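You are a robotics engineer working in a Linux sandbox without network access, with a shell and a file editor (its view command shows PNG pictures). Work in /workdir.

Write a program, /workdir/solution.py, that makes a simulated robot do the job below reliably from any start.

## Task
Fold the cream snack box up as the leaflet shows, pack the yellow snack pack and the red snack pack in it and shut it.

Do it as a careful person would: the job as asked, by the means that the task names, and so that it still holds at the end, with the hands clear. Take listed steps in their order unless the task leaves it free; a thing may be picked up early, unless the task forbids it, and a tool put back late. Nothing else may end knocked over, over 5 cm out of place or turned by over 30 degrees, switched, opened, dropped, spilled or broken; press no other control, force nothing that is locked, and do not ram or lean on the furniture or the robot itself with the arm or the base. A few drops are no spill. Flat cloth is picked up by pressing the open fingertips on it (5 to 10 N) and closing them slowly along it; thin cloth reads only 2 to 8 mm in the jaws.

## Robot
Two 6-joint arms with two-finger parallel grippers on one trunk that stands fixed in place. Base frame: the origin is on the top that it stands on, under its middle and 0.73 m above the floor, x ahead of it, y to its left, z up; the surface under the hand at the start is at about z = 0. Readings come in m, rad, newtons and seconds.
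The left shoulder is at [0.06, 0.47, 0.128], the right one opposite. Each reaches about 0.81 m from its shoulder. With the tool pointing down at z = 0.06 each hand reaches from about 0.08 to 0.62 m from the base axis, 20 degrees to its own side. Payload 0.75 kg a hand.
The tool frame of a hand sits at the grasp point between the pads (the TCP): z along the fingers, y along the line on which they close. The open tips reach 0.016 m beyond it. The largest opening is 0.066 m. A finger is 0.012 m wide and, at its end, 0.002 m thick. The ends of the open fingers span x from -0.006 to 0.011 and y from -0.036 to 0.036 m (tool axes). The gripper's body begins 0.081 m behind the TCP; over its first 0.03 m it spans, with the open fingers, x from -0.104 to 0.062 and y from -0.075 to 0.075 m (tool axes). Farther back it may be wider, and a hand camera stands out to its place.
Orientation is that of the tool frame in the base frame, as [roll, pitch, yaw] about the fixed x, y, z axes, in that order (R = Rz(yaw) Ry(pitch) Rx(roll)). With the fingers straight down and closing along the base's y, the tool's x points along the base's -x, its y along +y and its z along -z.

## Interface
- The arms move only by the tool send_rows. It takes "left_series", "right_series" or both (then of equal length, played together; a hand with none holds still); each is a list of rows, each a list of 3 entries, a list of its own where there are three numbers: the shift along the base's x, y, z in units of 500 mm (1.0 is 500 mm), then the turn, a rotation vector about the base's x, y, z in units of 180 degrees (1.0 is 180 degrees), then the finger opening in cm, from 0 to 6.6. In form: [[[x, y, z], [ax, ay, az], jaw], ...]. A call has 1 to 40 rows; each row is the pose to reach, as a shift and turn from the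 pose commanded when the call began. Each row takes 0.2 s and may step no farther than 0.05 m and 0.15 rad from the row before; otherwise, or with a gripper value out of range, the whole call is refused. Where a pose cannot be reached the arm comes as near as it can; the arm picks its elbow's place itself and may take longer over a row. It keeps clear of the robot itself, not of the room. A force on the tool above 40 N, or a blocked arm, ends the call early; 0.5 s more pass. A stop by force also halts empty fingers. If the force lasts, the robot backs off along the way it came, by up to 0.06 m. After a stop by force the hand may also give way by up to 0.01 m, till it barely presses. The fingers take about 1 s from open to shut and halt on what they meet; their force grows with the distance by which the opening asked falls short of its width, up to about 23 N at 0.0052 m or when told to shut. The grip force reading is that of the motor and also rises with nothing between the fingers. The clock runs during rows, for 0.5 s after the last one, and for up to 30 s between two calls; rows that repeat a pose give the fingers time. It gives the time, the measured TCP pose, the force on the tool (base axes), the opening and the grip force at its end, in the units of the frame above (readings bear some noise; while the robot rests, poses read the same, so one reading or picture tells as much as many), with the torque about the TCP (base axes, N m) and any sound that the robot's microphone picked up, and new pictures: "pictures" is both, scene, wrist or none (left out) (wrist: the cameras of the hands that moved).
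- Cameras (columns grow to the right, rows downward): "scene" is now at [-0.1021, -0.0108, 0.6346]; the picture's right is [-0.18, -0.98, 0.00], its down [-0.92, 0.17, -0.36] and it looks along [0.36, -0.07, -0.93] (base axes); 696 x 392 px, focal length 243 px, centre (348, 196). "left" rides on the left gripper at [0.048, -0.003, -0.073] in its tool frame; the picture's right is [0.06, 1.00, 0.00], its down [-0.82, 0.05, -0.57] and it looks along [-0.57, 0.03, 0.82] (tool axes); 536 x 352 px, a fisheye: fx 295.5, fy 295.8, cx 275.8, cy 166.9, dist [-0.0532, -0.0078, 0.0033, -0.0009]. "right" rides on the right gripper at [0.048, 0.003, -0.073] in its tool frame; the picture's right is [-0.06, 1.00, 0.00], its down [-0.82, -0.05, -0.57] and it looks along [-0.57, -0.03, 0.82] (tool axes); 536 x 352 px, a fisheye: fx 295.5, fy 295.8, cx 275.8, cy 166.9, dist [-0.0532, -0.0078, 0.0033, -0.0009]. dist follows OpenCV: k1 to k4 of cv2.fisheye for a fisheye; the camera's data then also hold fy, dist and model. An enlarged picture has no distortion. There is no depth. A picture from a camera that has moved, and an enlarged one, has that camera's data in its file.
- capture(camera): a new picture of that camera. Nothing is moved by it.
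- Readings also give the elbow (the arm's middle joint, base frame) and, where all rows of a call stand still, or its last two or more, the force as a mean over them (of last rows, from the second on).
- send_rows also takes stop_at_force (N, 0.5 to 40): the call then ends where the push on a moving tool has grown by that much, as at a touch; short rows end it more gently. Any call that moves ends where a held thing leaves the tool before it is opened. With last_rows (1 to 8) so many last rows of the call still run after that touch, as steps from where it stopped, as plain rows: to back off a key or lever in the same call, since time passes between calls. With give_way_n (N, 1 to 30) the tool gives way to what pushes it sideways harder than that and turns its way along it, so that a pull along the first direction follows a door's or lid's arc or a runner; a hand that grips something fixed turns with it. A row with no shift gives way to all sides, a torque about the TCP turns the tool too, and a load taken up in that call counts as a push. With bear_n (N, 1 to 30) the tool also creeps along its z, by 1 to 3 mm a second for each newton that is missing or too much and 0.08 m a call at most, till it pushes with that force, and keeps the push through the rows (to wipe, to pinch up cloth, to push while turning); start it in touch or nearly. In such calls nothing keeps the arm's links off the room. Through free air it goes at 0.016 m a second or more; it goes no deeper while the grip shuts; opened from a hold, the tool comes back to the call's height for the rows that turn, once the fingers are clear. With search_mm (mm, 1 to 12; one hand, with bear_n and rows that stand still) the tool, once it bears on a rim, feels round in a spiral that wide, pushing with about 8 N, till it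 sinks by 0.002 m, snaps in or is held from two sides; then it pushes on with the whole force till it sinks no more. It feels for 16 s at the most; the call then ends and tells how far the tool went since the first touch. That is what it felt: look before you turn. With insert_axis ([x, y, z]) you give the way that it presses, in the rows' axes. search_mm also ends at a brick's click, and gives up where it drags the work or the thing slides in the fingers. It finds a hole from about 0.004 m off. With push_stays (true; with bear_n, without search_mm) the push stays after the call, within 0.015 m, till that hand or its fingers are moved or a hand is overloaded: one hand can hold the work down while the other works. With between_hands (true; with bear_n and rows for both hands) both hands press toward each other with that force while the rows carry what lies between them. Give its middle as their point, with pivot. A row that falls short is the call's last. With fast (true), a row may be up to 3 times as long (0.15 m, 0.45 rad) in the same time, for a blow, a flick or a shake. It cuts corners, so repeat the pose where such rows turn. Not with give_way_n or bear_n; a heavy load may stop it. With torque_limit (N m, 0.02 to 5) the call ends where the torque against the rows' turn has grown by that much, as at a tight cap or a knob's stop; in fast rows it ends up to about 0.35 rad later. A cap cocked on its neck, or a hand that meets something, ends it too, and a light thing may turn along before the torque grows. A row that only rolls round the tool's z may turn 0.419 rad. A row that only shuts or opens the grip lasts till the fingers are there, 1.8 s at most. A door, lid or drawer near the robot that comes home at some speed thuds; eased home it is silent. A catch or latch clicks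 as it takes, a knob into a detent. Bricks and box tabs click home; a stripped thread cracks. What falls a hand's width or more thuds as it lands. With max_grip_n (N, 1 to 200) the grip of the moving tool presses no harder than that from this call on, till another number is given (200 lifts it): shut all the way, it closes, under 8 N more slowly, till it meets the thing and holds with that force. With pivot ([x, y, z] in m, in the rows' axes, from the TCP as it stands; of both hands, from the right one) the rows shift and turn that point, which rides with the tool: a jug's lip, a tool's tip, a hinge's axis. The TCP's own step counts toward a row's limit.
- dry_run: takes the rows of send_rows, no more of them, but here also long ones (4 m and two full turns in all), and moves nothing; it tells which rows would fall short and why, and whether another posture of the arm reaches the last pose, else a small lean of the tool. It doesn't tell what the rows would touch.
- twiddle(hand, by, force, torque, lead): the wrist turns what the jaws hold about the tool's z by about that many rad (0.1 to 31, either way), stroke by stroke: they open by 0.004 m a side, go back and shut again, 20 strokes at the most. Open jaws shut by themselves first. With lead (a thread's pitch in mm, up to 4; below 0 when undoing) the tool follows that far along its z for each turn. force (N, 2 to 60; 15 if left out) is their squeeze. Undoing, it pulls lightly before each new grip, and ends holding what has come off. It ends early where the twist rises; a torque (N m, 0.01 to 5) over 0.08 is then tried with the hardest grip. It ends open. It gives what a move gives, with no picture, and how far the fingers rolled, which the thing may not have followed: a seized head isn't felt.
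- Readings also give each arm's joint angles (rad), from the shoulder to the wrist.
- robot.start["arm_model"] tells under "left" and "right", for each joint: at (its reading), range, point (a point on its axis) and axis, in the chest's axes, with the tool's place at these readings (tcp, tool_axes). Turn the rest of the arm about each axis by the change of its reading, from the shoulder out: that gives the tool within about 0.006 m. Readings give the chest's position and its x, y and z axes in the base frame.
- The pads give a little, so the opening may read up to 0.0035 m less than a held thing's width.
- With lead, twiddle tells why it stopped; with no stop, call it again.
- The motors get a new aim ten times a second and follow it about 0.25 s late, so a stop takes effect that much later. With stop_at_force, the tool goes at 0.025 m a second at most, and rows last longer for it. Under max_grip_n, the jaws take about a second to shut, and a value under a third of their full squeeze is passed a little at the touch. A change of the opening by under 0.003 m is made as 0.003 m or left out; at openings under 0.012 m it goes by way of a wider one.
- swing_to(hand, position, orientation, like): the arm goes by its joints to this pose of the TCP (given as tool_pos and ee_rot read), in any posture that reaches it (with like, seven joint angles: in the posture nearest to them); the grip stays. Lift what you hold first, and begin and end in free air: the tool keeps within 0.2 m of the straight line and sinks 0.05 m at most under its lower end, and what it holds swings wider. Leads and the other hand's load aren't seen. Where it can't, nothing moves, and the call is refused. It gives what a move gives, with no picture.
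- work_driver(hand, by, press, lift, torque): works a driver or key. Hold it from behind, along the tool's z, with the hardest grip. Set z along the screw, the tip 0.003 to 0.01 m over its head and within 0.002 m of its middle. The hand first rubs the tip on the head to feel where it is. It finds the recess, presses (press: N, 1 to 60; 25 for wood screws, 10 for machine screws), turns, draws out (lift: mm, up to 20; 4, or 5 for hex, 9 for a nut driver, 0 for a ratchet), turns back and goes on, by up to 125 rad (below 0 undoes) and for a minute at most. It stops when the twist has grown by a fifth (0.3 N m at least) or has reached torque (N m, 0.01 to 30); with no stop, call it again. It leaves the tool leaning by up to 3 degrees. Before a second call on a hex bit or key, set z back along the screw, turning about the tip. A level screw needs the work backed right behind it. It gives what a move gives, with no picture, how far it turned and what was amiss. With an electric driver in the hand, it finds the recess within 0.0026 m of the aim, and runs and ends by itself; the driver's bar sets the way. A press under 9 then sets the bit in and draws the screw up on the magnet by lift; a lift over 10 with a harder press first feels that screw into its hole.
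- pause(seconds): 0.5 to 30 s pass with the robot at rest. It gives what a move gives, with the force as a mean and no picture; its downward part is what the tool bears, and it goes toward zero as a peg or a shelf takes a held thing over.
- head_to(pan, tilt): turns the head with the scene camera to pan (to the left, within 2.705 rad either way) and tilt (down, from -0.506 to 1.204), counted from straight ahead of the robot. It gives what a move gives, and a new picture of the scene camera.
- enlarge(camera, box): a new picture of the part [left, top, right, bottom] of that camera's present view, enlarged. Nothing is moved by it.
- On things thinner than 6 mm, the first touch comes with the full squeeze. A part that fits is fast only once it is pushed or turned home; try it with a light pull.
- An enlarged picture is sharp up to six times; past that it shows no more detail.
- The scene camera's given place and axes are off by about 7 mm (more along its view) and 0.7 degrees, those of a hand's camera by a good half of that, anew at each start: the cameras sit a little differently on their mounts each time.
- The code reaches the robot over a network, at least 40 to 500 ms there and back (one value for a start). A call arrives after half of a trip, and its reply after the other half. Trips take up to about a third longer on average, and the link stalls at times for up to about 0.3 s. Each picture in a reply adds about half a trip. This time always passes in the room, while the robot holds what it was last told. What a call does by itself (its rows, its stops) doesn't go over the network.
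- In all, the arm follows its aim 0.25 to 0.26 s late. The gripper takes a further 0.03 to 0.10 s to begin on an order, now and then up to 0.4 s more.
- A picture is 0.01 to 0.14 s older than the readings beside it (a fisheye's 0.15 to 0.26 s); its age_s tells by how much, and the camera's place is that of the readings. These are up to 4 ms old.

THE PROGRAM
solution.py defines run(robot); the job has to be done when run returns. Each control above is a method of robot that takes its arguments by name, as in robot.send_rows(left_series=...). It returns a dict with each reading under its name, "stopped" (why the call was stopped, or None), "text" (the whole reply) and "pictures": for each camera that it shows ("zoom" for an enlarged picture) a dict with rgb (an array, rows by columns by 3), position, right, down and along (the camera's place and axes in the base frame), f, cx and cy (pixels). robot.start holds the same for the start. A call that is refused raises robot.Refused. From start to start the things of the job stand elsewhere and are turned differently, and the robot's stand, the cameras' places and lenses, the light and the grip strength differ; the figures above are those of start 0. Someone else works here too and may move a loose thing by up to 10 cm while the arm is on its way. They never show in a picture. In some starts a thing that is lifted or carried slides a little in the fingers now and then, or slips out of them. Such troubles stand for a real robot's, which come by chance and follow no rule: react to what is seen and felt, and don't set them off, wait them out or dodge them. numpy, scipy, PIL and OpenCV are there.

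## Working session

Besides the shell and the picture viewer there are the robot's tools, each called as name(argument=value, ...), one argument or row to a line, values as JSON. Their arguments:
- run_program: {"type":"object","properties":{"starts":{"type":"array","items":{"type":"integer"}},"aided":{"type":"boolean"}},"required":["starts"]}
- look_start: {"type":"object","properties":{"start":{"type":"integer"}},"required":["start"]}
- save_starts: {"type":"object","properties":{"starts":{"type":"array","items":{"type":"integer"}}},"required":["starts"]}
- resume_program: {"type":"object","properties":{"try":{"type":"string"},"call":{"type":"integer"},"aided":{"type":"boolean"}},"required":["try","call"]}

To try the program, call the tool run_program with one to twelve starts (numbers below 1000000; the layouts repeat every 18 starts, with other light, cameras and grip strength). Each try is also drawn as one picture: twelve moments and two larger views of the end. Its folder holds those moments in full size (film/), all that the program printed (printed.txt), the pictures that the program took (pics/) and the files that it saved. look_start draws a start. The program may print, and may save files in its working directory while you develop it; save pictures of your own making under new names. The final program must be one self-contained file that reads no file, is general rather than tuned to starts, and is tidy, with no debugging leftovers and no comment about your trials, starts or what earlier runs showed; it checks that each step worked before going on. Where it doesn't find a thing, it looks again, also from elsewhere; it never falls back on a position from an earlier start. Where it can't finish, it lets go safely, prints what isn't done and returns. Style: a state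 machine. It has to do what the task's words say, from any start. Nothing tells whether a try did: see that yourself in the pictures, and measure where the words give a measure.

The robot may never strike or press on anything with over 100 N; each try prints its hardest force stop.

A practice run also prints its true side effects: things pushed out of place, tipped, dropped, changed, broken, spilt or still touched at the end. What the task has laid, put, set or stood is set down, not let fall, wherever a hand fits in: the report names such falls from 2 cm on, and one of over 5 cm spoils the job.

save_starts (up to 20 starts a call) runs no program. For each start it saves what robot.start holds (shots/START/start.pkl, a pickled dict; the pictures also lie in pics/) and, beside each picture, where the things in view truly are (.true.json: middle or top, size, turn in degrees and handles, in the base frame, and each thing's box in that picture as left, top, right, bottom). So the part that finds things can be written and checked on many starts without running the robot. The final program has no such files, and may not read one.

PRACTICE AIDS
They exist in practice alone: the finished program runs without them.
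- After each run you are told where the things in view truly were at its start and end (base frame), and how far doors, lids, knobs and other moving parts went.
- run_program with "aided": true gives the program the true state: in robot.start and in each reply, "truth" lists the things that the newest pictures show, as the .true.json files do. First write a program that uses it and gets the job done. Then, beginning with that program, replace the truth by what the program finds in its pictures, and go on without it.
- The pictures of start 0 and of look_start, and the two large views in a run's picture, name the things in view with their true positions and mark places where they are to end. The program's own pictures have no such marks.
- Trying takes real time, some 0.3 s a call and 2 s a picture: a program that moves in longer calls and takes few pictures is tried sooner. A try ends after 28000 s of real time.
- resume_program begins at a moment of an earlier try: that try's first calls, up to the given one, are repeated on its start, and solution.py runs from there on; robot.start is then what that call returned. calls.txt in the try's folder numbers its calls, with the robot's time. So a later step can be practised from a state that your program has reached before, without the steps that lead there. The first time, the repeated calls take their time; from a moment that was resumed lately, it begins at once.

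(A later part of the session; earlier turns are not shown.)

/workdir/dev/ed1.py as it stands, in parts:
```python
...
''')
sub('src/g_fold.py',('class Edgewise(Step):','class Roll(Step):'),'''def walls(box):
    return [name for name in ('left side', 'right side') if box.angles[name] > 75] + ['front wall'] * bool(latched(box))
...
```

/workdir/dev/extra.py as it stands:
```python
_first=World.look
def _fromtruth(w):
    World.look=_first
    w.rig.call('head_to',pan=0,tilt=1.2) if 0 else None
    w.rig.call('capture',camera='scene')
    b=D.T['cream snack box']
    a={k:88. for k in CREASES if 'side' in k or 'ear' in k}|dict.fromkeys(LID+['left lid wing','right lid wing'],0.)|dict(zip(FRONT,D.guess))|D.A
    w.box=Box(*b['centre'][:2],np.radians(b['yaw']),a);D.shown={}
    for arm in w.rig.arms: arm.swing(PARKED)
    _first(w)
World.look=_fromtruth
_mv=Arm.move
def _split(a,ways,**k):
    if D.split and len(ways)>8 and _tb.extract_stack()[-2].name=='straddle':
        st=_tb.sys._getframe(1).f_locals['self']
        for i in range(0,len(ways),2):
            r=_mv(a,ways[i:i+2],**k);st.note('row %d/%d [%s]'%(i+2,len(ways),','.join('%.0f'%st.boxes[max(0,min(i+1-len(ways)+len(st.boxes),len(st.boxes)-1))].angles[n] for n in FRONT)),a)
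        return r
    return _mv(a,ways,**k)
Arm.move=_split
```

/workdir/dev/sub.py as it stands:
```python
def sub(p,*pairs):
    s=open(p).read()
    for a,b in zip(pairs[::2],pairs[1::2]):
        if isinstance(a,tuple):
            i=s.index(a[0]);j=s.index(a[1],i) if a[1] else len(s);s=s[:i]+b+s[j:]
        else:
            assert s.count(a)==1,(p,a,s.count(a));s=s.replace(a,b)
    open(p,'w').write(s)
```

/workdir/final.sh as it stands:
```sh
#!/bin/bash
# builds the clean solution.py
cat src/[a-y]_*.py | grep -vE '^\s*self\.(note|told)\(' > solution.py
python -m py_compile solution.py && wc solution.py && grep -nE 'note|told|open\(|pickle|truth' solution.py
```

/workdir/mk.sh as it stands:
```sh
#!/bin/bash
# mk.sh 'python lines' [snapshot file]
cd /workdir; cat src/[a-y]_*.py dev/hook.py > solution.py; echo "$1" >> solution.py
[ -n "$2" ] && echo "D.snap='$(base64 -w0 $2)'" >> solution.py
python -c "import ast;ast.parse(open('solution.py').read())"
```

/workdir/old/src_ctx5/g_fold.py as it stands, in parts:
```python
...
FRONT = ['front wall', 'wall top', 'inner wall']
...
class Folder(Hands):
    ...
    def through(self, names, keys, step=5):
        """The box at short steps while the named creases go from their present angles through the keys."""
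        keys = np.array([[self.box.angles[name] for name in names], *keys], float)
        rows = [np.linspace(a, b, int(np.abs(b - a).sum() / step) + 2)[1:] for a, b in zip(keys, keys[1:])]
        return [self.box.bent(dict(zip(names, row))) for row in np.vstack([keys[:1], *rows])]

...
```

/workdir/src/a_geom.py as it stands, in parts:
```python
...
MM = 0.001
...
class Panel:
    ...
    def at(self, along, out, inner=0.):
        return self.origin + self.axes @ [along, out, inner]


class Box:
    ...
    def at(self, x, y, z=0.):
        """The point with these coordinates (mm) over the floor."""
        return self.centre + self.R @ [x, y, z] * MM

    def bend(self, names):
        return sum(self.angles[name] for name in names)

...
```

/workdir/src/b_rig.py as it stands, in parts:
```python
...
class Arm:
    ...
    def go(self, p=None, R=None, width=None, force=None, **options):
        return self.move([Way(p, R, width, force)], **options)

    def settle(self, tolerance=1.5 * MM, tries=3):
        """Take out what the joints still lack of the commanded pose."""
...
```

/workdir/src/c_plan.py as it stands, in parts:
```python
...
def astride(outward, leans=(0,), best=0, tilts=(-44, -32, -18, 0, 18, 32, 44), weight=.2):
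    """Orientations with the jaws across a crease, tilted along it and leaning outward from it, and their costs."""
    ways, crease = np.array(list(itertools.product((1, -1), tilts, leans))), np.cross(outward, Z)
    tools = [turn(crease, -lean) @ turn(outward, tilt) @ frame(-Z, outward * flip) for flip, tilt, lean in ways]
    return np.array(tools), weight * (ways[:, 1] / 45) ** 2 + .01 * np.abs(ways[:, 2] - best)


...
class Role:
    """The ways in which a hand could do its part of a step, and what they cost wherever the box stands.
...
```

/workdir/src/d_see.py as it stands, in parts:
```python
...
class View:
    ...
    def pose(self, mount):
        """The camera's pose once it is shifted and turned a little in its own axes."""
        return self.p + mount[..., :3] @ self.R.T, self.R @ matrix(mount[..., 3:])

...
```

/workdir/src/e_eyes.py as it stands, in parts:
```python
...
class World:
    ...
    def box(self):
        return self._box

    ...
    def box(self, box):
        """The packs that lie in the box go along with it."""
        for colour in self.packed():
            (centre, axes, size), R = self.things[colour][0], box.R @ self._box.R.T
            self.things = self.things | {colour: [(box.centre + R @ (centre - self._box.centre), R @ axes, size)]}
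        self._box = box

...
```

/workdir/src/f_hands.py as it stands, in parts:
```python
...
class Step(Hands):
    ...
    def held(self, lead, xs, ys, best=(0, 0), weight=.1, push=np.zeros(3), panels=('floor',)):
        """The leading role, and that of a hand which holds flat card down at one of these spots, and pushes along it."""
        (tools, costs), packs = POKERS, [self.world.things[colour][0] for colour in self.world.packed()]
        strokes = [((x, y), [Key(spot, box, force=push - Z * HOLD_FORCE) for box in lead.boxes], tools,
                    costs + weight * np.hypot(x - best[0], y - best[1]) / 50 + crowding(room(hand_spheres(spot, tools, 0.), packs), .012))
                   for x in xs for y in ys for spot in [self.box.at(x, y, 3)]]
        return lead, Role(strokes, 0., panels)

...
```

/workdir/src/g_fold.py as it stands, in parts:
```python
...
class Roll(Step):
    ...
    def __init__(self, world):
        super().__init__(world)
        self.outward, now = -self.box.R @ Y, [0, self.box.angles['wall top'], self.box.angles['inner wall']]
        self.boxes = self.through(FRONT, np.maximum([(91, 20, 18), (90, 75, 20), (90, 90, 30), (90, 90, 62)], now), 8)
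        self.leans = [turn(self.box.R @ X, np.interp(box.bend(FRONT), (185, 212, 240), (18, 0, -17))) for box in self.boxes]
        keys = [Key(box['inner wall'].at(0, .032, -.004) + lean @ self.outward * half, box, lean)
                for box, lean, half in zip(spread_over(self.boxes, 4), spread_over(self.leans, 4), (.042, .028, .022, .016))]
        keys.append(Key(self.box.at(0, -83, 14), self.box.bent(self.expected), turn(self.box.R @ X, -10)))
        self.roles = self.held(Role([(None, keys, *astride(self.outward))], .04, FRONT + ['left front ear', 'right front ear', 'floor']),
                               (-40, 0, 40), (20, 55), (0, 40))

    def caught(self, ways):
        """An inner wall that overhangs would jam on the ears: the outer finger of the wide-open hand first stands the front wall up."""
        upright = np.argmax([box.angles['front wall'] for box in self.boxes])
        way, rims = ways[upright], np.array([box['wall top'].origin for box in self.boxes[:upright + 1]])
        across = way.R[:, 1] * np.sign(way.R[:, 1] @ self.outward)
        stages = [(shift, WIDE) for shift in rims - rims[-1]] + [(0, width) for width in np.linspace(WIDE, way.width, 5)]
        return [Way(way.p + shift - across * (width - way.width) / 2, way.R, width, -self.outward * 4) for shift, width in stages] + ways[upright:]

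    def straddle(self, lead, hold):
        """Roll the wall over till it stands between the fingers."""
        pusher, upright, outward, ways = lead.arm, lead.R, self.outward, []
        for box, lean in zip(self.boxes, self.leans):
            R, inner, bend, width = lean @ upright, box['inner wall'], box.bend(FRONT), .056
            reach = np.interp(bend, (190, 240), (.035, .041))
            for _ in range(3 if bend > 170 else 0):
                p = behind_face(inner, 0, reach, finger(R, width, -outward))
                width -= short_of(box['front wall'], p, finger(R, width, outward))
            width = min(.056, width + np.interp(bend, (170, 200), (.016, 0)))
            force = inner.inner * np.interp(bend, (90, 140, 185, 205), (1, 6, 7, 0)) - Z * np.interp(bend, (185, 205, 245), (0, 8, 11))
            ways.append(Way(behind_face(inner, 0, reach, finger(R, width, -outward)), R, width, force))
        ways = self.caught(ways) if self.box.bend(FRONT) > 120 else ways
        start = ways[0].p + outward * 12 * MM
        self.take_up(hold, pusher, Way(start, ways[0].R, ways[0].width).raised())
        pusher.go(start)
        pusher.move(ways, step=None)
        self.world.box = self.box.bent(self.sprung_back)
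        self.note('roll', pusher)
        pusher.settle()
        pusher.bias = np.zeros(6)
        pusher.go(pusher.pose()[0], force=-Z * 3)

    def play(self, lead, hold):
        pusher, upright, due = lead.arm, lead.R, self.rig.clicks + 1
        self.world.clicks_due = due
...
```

resume_program(
  try="100_start235",
  call=360,
  aided=true,
)

```text
start 235: the program ran to its end; ended at 1034 s after 121 calls; force stops 0; side effects: none; picture: runs/105_start235/film.png
truly, at the start (base frame, m): cream snack box middle [0.104, -0.172, 0.002], turned 162.0 degrees; yellow snack pack middle [0.176, 0.221, 0.02], turned 107.0 degrees; cream snack box inside top [0.104, -0.174, 0.003], turned 162.0 degrees; red snack pack middle [0.145, 0.31, 0.02], turned 111.0 degrees; box leaflet middle [0.481, -0.107, 0.133], turned -100.0 degrees; cream snack box left front ear middle [0.253, -0.102, 0.002], turned to -0.0 degrees (shut 90.0, open 0.0); cream snack box left side middle [0.218, -0.209, 0.002], turned to 0.0 degrees (shut 90.0, open 0.0); cream snack box front wall middle [0.139, -0.066, 0.002], turned to -0.0 degrees (shut 90.0, open 0.0); cream snack box wall top middle [0.148, -0.038, 0.002], turned to -0.0 degrees (shut 90.0, open 0.0); cream snack box inner wall middle [0.157, -0.011, 0.002], turned to -0.0 degrees (shut 90.0, open 0.0); cream snack box left back ear middle [0.184, -0.316, 0.002], turned to 0.0 degrees (shut 90.0, open 0.0); small board middle [0.161, 0.266, 0.005], turned 109.0 degrees; cream snack box back wall middle [0.07, -0.279, 0.002], turned to -0.0 degrees (shut 90.0, open 0.0); cream snack box right front ear middle [0.025, -0.029, 0.002], turned to -0.0 degrees (shut 90.0, open 0.0); cream snack box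 right side middle [-0.009, -0.136, 0.002], turned to 0.0 degrees (shut 90.0, open 0.0); cream snack box left lid wing middle [0.14, -0.418, 0.002], turned to 0.0 degrees (shut 90.0, open 0.0)
truly, at the end (base frame, m): cream snack box middle [0.149, -0.134, 0.002], turned 139.0 degrees; yellow snack pack middle [0.176, 0.221, 0.02], turned 107.0 degrees; cream snack box inside top [0.148, -0.135, 0.003], turned 139.0 degrees; red snack pack middle [0.145, 0.31, 0.02], turned 111.0 degrees; cream snack box left side middle [0.22, -0.196, 0.027], turned to 89.3 degrees (shut 90.0, open 0.0); small board middle [0.161, 0.266, 0.005], turned 109.0 degrees; box leaflet middle [0.481, -0.107, 0.133], turned -100.0 degrees; cream snack box left back ear middle [0.141, -0.242, 0.027], turned to 84.5 degrees (shut 90.0, open 0.0); cream snack box left lid wing middle [0.084, -0.374, 0.002], turned to 0.0 degrees (shut 90.0, open 0.0)
truly, parts that move: cream snack box left front ear turns from 90 (shut) to 0 (open) degrees: -0 at the start, -0 to 90 on the way, 88.1 at the end; cream snack box left side turns from 90 (shut) to 0 (open) degrees: 0 at the start, 0 to 90.6 on the way, 89.3 at the end; cream snack box front wall turns from 90 (shut) to 0 (open) degrees: -0 at the start, -0 to 90.5 on the way, 52 at the end; cream snack box wall top turns from 90 (shut) to 0 (open) degrees: -0 at the start, -0 to 68.2 on the way, 42.6 at the end; cream snack box inner wall turns from 90 (shut) to 0 (open) degrees: -0 at the start, -0 to 119.7 on the way, 76.4 at the end; cream snack box left back ear turns from 90 (shut) to 0 (open) degrees: 0 at the start, 0 to 84.6 on the way, 84.5 at the end; cream snack box back wall turns from 90 (shut) to 0 (open) degrees: -0 at the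 start, -0.2 to 0.3 on the way, -0.2 at the end; cream snack box right front ear turns from 90 (shut) to 0 (open) degrees: -0 at the start, -0 to 90 on the way, 87.9 at the end
The box is folded, packed and shut.
```

```bash
cd /workdir; cat runs/105_start235/log.txt | cut -c1-200
```

```text
103   look LS89 RS89? LF88(90) RF92? LB84? RB84? F54? T40? I81? @154,-139,116 e-4,1,-0.6 0.87 
103 Roll F 0.2 l[-3  0] r[ 0 -6]
112     roll l [  4.6 -84.7   9.1] e [ 4.6 -1.7 -7.4] F [ -5.   -0.1 -11.5] w26 F90 T59 I112 LS89 LF90 RS89 RF90
119     pinch l [  0.1 -86.5  10. ] e [-0.7 -3.7 -0.5] F [-2.9  2.5 -6.3] w16 F90 T63 I117 LS89 LF90 RS89 RF90
123     rocked l [ -0.1 -83.7   9. ] e [ 0.2 -0.8 -0.5] F [ -5.9   2.9 -10. ] w10 F90 T67 I113 LS89 LF90 RS89 RF90
127     rocked l [ -0.2 -85.8   7.5] e [ 0.3 -2.9 -1.2] F [-6.1  2.5 -8.7] w14 F90 T68 I112 LS89 LF90 RS89 RF90
131     rocked l [ -0.7 -86.9   7.4] e [-0.  -3.7  1.1] F [ -4.    3.4 -13.9] w16 F90 T67 I113 LS89 LF90 RS89 RF90
139   look RF88 F52 T42(55) I77(68) @154,-140,116 e-4,1,-0.7 0.78 
139 Roll F 0.3 r[7 0] l[-2  3]
146     roll r [ -4.8 -76.8  14.1] e [-4.8  0.4 -7.8] F [ 1.5  0.3 -2.6] w35 F89 T59 I98 LS89 LF90 RS89 RF90
153     pinch r [  0.1 -82.9  25.5] e [-0.9 -6.5  2.3] F [ 0.4  3.4 -1.7] w14 F90 T63 I117 LS89 LF90 RS89 RF90
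157     rocked r [  0.5 -81.5  23.5] e [-0.1 -1.  -0.5] F [-4.1  5.8 -4.3] w10 F90 T64 I116 LS89 LF90 RS89 RF90
161     rocked r [ -0.7 -81.9  21.6] e [-0.9 -1.5 -1.1] F [-2.6  5.8 -7.9] w13 F90 T64 I116 LS89 LF90 RS89 RF90
165     rocked r [ -2.5 -81.8  19.1] e [-1.8 -1.8 -1.4] F [-1.1  5.8 -4.8] w14 F90 T64 I115 LS89 LF90 RS89 RF90
173   look T42(56) I77(67) @151,-143,114 e-4,0,-0.9 0.76 
173 Roll F 0.9 l[-3  0] r[ 3 -1]
180     roll l [  5.7 -80.6  10. ] e [  5.7  -3.  -11.2] F [-5.9  0.9 -9.6] w35 F88 T52 I106 LS89 LF90 RS89 RF90
187     pinch l [  1.7 -86.2  10.5] e [ 0.5 -8.  -4.2] F [2.4 2.6 0.2] w16 F90 T60 I120 LS89 LF90 RS89 RF90
191     rocked l [  1.3 -83.9  10.2] e [-0.  -1.  -0.6] F [ -2.4   2.  -10.4] w10 F90 T66 I113 LS89 LF90 RS89 RF90
195     rocked l [  1.3 -85.7   8.8] e [ 0.1 -2.9 -1.1] F [ -6.4   2.8 -10.3] w14 F90 T68 I112 LS89 LF90 RS89 RF90
199     rocked l [  1.4 -86.9   7.1] e [ 0.  -3.8 -0.3] F [ -6.8   3.8 -12.8] w16 F90 T67 I113 LS89 LF90 RS89 RF90
207   look T43(55) I76(68) @150,-144,113 e-4,0,-1.0 0.84 
207 Carry for Roll F to 145,-134,138 1.0 r[0 0]
219   look T43(56) I76(70) @144,-133,137 e-4,1,-1.1 0.88 
UNTIL
219 PRINT The box is folded, packed and shut.
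END done LS89 RS89 LF88 RF88 LB84 RB85 F52 T43 I76 B0 L-0 LW0 RW0
took 214s, 219 calls, clock 1034 {'capture': 17, 'swing_to': 0, 'enlarge': 2, 'send_rows': 149, 'pause': 4}
```

```bash
cd /workdir && PYTHONPATH=dev:$PYTHONPATH python - <<'EOF'
from sub import sub
sub('src/g_fold.py',
"""        self.boxes = self.through(FRONT, np.maximum([(91, 20, 18)""",
"""        self.overhangs = self.box.bend(FRONT) > 120
        self.boxes = self.through(FRONT, np.maximum([(91, 20, 18)""",
"""        self.roles = self.held(Role([(None, keys, *astride(self.outward))], .04, FRONT + ['left front ear', 'right front ear', 'floor']),
                               (-40, 0, 40), (20, 55), (0, 40))
""","""        tools = astride(self.outward, weight=1 if self.overhangs else .2)
        self.roles = self.held(Role([(None, keys, *tools)], .04, FRONT + ['left front ear', 'right front ear', 'floor']),
                               (-40, 0, 40), (20, 55), (0, 40))
""",
"ways = self.caught(ways) if self.box.bend(FRONT) > 120 else ways","ways = self.caught(ways) if self.overhangs else ways",
"""        pusher.bias = np.zeros(6)
        pusher.go(pusher.pose()[0], force=-Z * 3)
""","""        pusher.bias = np.zeros(6)
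        pusher.go(pusher.pose()[0], force=-Z * 3)
        if self.overhangs:  # the rocking fingers need room to draw the inner wall down
            pusher.go(self.box.at(0, -83, 30), force=np.zeros(3))
""")
EOF
./mk.sh "$(cat dev/extra.py)
D.split=0;D.guess=(52,37,78);D.notes=('Roll','Seat','Tamp');D.until=lambda j:D.steps>3 or j.state!='front'" dev/front.pkl
```

```text
(no output)
```

resume_program(
  try="100_start235",
  call=360,
  aided=true,
)

```text
start 235: the program ran to its end; ended at 995 s after 96 calls; force stops 0; side effects: none; picture: runs/106_start235/film.png
truly, at the start (base frame, m): cream snack box middle [0.104, -0.172, 0.002], turned 162.0 degrees; yellow snack pack middle [0.176, 0.221, 0.02], turned 107.0 degrees; cream snack box inside top [0.104, -0.174, 0.003], turned 162.0 degrees; red snack pack middle [0.145, 0.31, 0.02], turned 111.0 degrees; box leaflet middle [0.481, -0.107, 0.133], turned -100.0 degrees; cream snack box left front ear middle [0.253, -0.102, 0.002], turned to -0.0 degrees (shut 90.0, open 0.0); cream snack box left side middle [0.218, -0.209, 0.002], turned to 0.0 degrees (shut 90.0, open 0.0); cream snack box front wall middle [0.139, -0.066, 0.002], turned to -0.0 degrees (shut 90.0, open 0.0); cream snack box wall top middle [0.148, -0.038, 0.002], turned to -0.0 degrees (shut 90.0, open 0.0); cream snack box inner wall middle [0.157, -0.011, 0.002], turned to -0.0 degrees (shut 90.0, open 0.0); cream snack box left back ear middle [0.184, -0.316, 0.002], turned to 0.0 degrees (shut 90.0, open 0.0); small board middle [0.161, 0.266, 0.005], turned 109.0 degrees; cream snack box back wall middle [0.07, -0.279, 0.002], turned to -0.0 degrees (shut 90.0, open 0.0); cream snack box right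 front ear middle [0.025, -0.029, 0.002], turned to -0.0 degrees (shut 90.0, open 0.0); cream snack box right side middle [-0.009, -0.136, 0.002], turned to 0.0 degrees (shut 90.0, open 0.0); cream snack box left lid wing middle [0.14, -0.418, 0.002], turned to 0.0 degrees (shut 90.0, open 0.0)
truly, at the end (base frame, m): cream snack box middle [0.2, -0.218, 0.002], turned 25.0 degrees; yellow snack pack middle [0.176, 0.221, 0.02], turned 107.0 degrees; cream snack box inside top [0.199, -0.216, 0.003], turned 25.0 degrees; red snack pack middle [0.145, 0.31, 0.02], turned 111.0 degrees; cream snack box wall top middle [0.249, -0.325, 0.045], turned to 42.2 degrees (shut 90.0, open 0.0); cream snack box inner wall middle [0.239, -0.302, 0.053], turned to 76.3 degrees (shut 90.0, open 0.0); cream snack box right front ear middle [0.295, -0.267, 0.028], turned to 88.1 degrees (shut 90.0, open 0.0); cream snack box front wall middle [0.243, -0.311, 0.022], turned to 51.9 degrees (shut 90.0, open 0.0); cream snack box left front ear middle [0.176, -0.321, 0.028], turned to 88.2 degrees (shut 90.0, open 0.0); cream snack box right side middle [0.287, -0.178, 0.027], turned to 87.4 degrees (shut 90.0, open 0.0); small board middle [0.161, 0.266, 0.005], turned 109.0 degrees; box leaflet middle [0.481, -0.107, 0.133], turned -100.0 degrees; cream snack box left side middle [0.114, -0.257, 0.027], turned to 89.1 degrees (shut 90.0, open 0.0)
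truly, parts that move: cream snack box left front ear turns from 90 (shut) to 0 (open) degrees: -0 at the start, -0 to 90.9 on the way, 88.2 at the end; cream snack box left side turns from 90 (shut) to 0 (open) degrees: 0 at the start, 0 to 89.5 on the way, 89.1 at the end; cream snack box front wall turns from 90 (shut) to 0 (open) degrees: -0 at the start, -0 to 90.5 on the way, 51.9 at the end; cream snack box wall top turns from 90 (shut) to 0 (open) degrees: -0 at the start, -0 to 72.1 on the way, 42.2 at the end; cream snack box inner wall turns from 90 (shut) to 0 (open) degrees: -0 at the start, -0 to 120.9 on the way, 76.3 at the end; cream snack box left back ear turns from 90 (shut) to 0 (open) degrees: 0 at the start, 0 to 84.6 on the way, 84.5 at the end; cream snack box back wall turns from 90 (shut) to 0 (open) degrees: -0 at the start, -0.5 to 0.3 on the way, -0 at the end; cream snack box right front ear turns from 90 (shut) to 0 (open) degrees: -0 at the start, -0 to 90.9 on the way, 88.1 at the end
The box is folded, packed and shut.
```

```bash
cd /workdir; cat runs/106_start235/log.txt | cut -c1-200
```

```text
103   look LS89 RS89? LF88(90) RF92? LB84? RB84? F54? T40? I81? @154,-139,116 e-4,1,-0.6 0.87 
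103 Roll F 0.3 l[-3  0] r[ 0 -6]
!! 111 stopped in row 20 (left hand): the held thing left the tool; the commanded pose is now the measured one < play1799 straddle1787 _split2680
113     roll l [  4.3 -82.3   9.1] e [ 4.3  0.7 -7.4] F [ 0.4 -0.7 -6.6] w26 F90 T57 I110 LS89 LF91 RS89 RF91
121     pinch l [ -4.1 -82.6  44.6] e [-4.1  0.4 14.6] F [ 5.2 -1.4  1.5] w10 F90 T60 I120 LS89 LF90 RS89 RF90
125     rocked l [ -3.5 -82.5  45.3] e [ 0.5 -0.4 -0.2] F [-2.5  1.2 -2.2] w9 F90 T65 I115 LS89 LF90 RS89 RF90
129     rocked l [ -3.  -82.5  46. ] e [ 0.5 -0.5 -0.1] F [-6.7  1.9 -4.2] w10 F90 T65 I115 LS89 LF90 RS89 RF90
133     rocked l [ -3.  -82.2  47.7] e [ 0.2 -0.1  0.3] F [-6.   2.6 -3. ] w9 F90 T63 I117 LS89 LF90 RS89 RF90
144   look RF88 F52 T44(57) I76(66) @154,-140,116 e-5,0,-0.6 0.81 
144 Roll F 0.5 r[3 0] l[-2  3]
151     roll r [ -5.9 -74.4  14.4] e [-5.9  3.  -7.2] F [ 0.7  2.6 -2.7] w34 F90 T59 I98 LS89 LF90 RS89 RF90
159     pinch r [  2.1 -82.1  30.5] e [2.1 0.9 0.5] F [-2.7  0.7  0.2] w12 F90 T60 I120 LS89 LF90 RS89 RF90
163     rocked r [  2.2 -80.9  29.1] e [ 0.2 -0.9 -0.8] F [-4.6  6.9 -4.4] w10 F90 T70 I110 LS89 LF90 RS89 RF90
167     rocked r [  1.5 -81.3  28.5] e [-0.3 -1.4 -1.1] F [-5.2  7.8 -4.3] w12 F90 T72 I108 LS89 LF90 RS89 RF90
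171     rocked r [ -0.3 -80.7  26.7] e [-1.4 -1.4 -1.3] F [-5.5  8.1 -3.5] w14 F90 T72 I108 LS89 LF90 RS89 RF90
180   look RF88(80) T42(55) I77(67) @150,-145,113 e-4,1,-1.1 0.81 
180 Carry for Roll F to 194,-214,23 1.0 r[0 0]
194   look LF88(92) T42(55) I76(68) @194,-218,24 e-5,0,-1.0 0.83 
UNTIL
194 PRINT The box is folded, packed and shut.
END done LS89 RS87 LF88 RF88 LB85 RB85 F52 T42 I76 B0 L-0 LW0 RW0
took 167s, 194 calls, clock 994 {'capture': 11, 'swing_to': 1, 'enlarge': 1, 'send_rows': 114, 'pause': 2}
```

```bash
cd /workdir && PYTHONPATH=dev:$PYTHONPATH python - <<'EOF'
from sub import sub
sub('src/g_fold.py',
"""            pusher.go(self.box.at(0, -83, 30), force=np.zeros(3))
""","""            pusher.go(self.box.at(0, -83, 27), force=np.zeros(3))
            pusher.settle(3 * MM)
""")
EOF
./mk.sh "$(cat dev/extra.py)
D.split=0;D.guess=(52,37,78);D.notes=('Tamp','rocked');D.until=lambda j:D.steps>3 or j.state!='front'" dev/front.pkl
```

```text
(no output)
```

resume_program(
  try="100_start235",
  call=360,
  aided=true,
)

```text
start 235: the program ran to its end; ended at 902 s after 54 calls; force stops 0; side effects: none; picture: runs/107_start235/film.png
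truly, at the start (base frame, m): cream snack box middle [0.104, -0.172, 0.002], turned 162.0 degrees; yellow snack pack middle [0.176, 0.221, 0.02], turned 107.0 degrees; cream snack box inside top [0.104, -0.174, 0.003], turned 162.0 degrees; red snack pack middle [0.145, 0.31, 0.02], turned 111.0 degrees; box leaflet middle [0.481, -0.107, 0.133], turned -100.0 degrees; cream snack box left front ear middle [0.253, -0.102, 0.002], turned to -0.0 degrees (shut 90.0, open 0.0); cream snack box left side middle [0.218, -0.209, 0.002], turned to 0.0 degrees (shut 90.0, open 0.0); cream snack box front wall middle [0.139, -0.066, 0.002], turned to -0.0 degrees (shut 90.0, open 0.0); cream snack box wall top middle [0.148, -0.038, 0.002], turned to -0.0 degrees (shut 90.0, open 0.0); cream snack box inner wall middle [0.157, -0.011, 0.002], turned to -0.0 degrees (shut 90.0, open 0.0); cream snack box left back ear middle [0.184, -0.316, 0.002], turned to 0.0 degrees (shut 90.0, open 0.0); small board middle [0.161, 0.266, 0.005], turned 109.0 degrees; cream snack box back wall middle [0.07, -0.279, 0.002], turned to -0.0 degrees (shut 90.0, open 0.0); cream snack box right front ear middle [0.025, -0.029, 0.002], turned to -0.0 degrees (shut 90.0, open 0.0); cream snack box right side middle [-0.009, -0.136, 0.002], turned to 0.0 degrees (shut 90.0, open 0.0); cream snack box left lid wing middle [0.14, -0.418, 0.002], turned to 0.0 degrees (shut 90.0, open 0.0)
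truly, at the end (base frame, m): cream snack box middle [0.158, -0.141, 0.002], turned 118.0 degrees; yellow snack pack middle [0.176, 0.221, 0.02], turned 107.0 degrees; cream snack box inside top [0.157, -0.141, 0.003], turned 118.0 degrees; red snack pack middle [0.145, 0.31, 0.02], turned 111.0 degrees; cream snack box left side middle [0.202, -0.224, 0.027], turned to 88.8 degrees (shut 90.0, open 0.0); small board middle [0.161, 0.266, 0.005], turned 109.0 degrees; box leaflet middle [0.481, -0.107, 0.133], turned -100.0 degrees
truly, parts that move: cream snack box left front ear turns from 90 (shut) to 0 (open) degrees: -0 at the start, -0 to 91.1 on the way, 89.6 at the end; cream snack box left side turns from 90 (shut) to 0 (open) degrees: 0 at the start, 0 to 89.3 on the way, 88.8 at the end; cream snack box front wall turns from 90 (shut) to 0 (open) degrees: -0 at the start, -0 to 90.5 on the way, 89.5 at the end; cream snack box wall top turns from 90 (shut) to 0 (open) degrees: -0 at the start, -0 to 81.1 on the way, 81.1 at the end; cream snack box inner wall turns from 90 (shut) to 0 (open) degrees: -0 at the start, -0 to 120.1 on the way, 98 at the end; cream snack box left back ear turns from 90 (shut) to 0 (open) degrees: 0 at the start, 0 to 84.6 on the way, 84.6 at the end; cream snack box back wall turns from 90 (shut) to 0 (open) degrees: -0 at the start, -0.6 to 0.7 on the way, 0 at the end; cream snack box right front ear turns from 90 (shut) to 0 (open) degrees: -0 at the start, -0 to 91.1 on the way, 89.6 at the end
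The box is folded, packed and shut.
```

```bash
cd /workdir; cat runs/107_start235/log.txt | cut -c1-200
```

```text
103   look LS89 RS89? LF88(90) RF92? LB84? RB84? F54? T40? I81? @154,-139,116 e-4,1,-0.6 0.87 
103 Roll F 0.3 l[-3  0] r[ 0 -6]
123     rocked l [ -0.2 -83.3  29.8] e [ 0.1 -0.8 -0.7] F [-0.9  0.1 -8. ] w10 F90 T70 I110 LS89 LF90 RS89 RF90
127     rocked l [  0.9 -84.   29.3] e [-0.1 -1.3 -1.1] F [-3.1  1.6 -8.3] w12 F90 T76 I104 LS89 LF90 RS89 RF90
131     rocked l [  1.3 -84.7  28.7] e [ 0.2 -1.9 -1.7] F [-4.1  0.9 -7.6] w13 F90 T72 I108 LS88 LF90 RS88 RF90
140   look RF90 F90 T71(80) I108(99) @153,-140,116 e-4,0,-1.2 0.75 
140 Tamp F 0.0 r[0 0]
145     touched r [ -0.3 -82.8  55.6] e [-0.3  0.2  1.6] F [  2.5   0.1 -10.5] w0 F90 T73 I106 LS88 LF90 RS88 RF90
TEXT 146 heard: click, click
147     tamped r [ -0.4 -82.2  54.6] e [-0.4  0.8  0.6] F [  1.3   0.2 -19.4] w0 F90 T81 I98 LS89 LF90 RS89 RF90
152   look T81 I98 @153,-140,116 e-5,0,-1.2 0.74 
UNTIL
152 PRINT The box is folded, packed and shut.
END done LS89 RS89 LF90 RF90 LB85 RB85 F90 T81 I98 B0 L-0 LW0 RW0
took 79s, 152 calls, clock 901 {'capture': 9, 'swing_to': 0, 'enlarge': 1, 'send_rows': 53, 'pause': 1}
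```

```bash
cd /workdir && ./final.sh; diff old/solution_098.py solution.py; python -m pyflakes solution.py 2>&1 | head; grep -c "self.note\|self.told\|^D\." solution.py; cp solution.py old/solution_108.py; cp -r src old/src_108
```

```text
  2523  16854 132416 solution.py
920:    """The box in the best of these places, told by all its edges or by some; its creases stay as they are."""
1311:        """Where the hand's camera truly is, told by the flat blank in its picture; None if it doesn't show."""
1747a1748
>         self.overhangs = self.box.bend(FRONT) > 120
1753c1754,1755
<         self.roles = self.held(Role([(None, keys, *astride(self.outward))], .04, FRONT + ['left front ear', 'right front ear', 'floor']),
---
>         tools = astride(self.outward, weight=1 if self.overhangs else .2)
>         self.roles = self.held(Role([(None, keys, *tools)], .04, FRONT + ['left front ear', 'right front ear', 'floor']),
1755a1758,1765
>     def caught(self, ways):
>         """An inner wall that overhangs would jam on the ears: the outer finger of the wide-open hand first stands the front wall up."""
>         upright = np.argmax([box.angles['front wall'] for box in self.boxes])
>         way, rims = ways[upright], np.array([box['wall top'].origin for box in self.boxes[:upright + 1]])
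>         across = way.R[:, 1] * np.sign(way.R[:, 1] @ self.outward)
>         stages = [(shift, WIDE) for shift in rims - rims[-1]] + [(0, width) for width in np.linspace(WIDE, way.width, 5)]
>         return [Way(way.p + shift - across * (width - way.width) / 2, way.R, width, -self.outward * 4) for shift, width in stages] + ways[upright:]
> 
1767a1778
>         ways = self.caught(ways) if self.overhangs else ways
1769c1780
<         self.take_up(hold, pusher, Way(start, ways[0].R, .056).raised())
---
>         self.take_up(hold, pusher, Way(start, ways[0].R, ways[0].width).raised())
1775a1787,1789
>         if self.overhangs:  # the rocking fingers need room to draw the inner wall down
>             pusher.go(self.box.at(0, -83, 27), force=np.zeros(3))
>             pusher.settle(3 * MM)
1803a1818,1841
> class Tamp(Step):
>     """Press on the top of a rolled wall with shut fingers, whose tips lie across it, till the tabs click."""
> 
>     expected = LATCHED
> 
>     def __init__(self, world):
>         super().__init__(world)
>         self.spot = self.box.at(0, -83, 54)
>         tools = astride(self.box.R @ X, (0, -15, 15, -30, 30), 0, (-10, 0, 10), weight=2)
>         self.roles = Role([(None, [Key(self.spot, self.box, force=-Z * 25)], *tools)], 0., FRONT + ['left front ear', 'right front ear']),
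> 
>     def play(self, lead):
>         arm, spot = lead.arm, self.spot + Z * sole(finger(lead.R))
>         self.reach({arm: Way(spot, lead.R).raised()})
>         self.world.confirm()
>         arm.go(spot + Z * .008)
>         arm.settle()
>         arm.go(spot, force=-Z * 3)
>         for force in 16, 23, 30:
>             if self.rig.clicks < self.world.clicks_due:
>                 arm.go(spot, force=-Z * force)
>         self.leave(arm)
> 
> 
2275c2313
<         return {name: Seat(world)} if unheard else {}
---
>         return {name: (Seat if tries[Seat, name] < tries[Tamp, name] else Tamp)(world)} if unheard else {}
python3.13: No module named pyflakes
0
```

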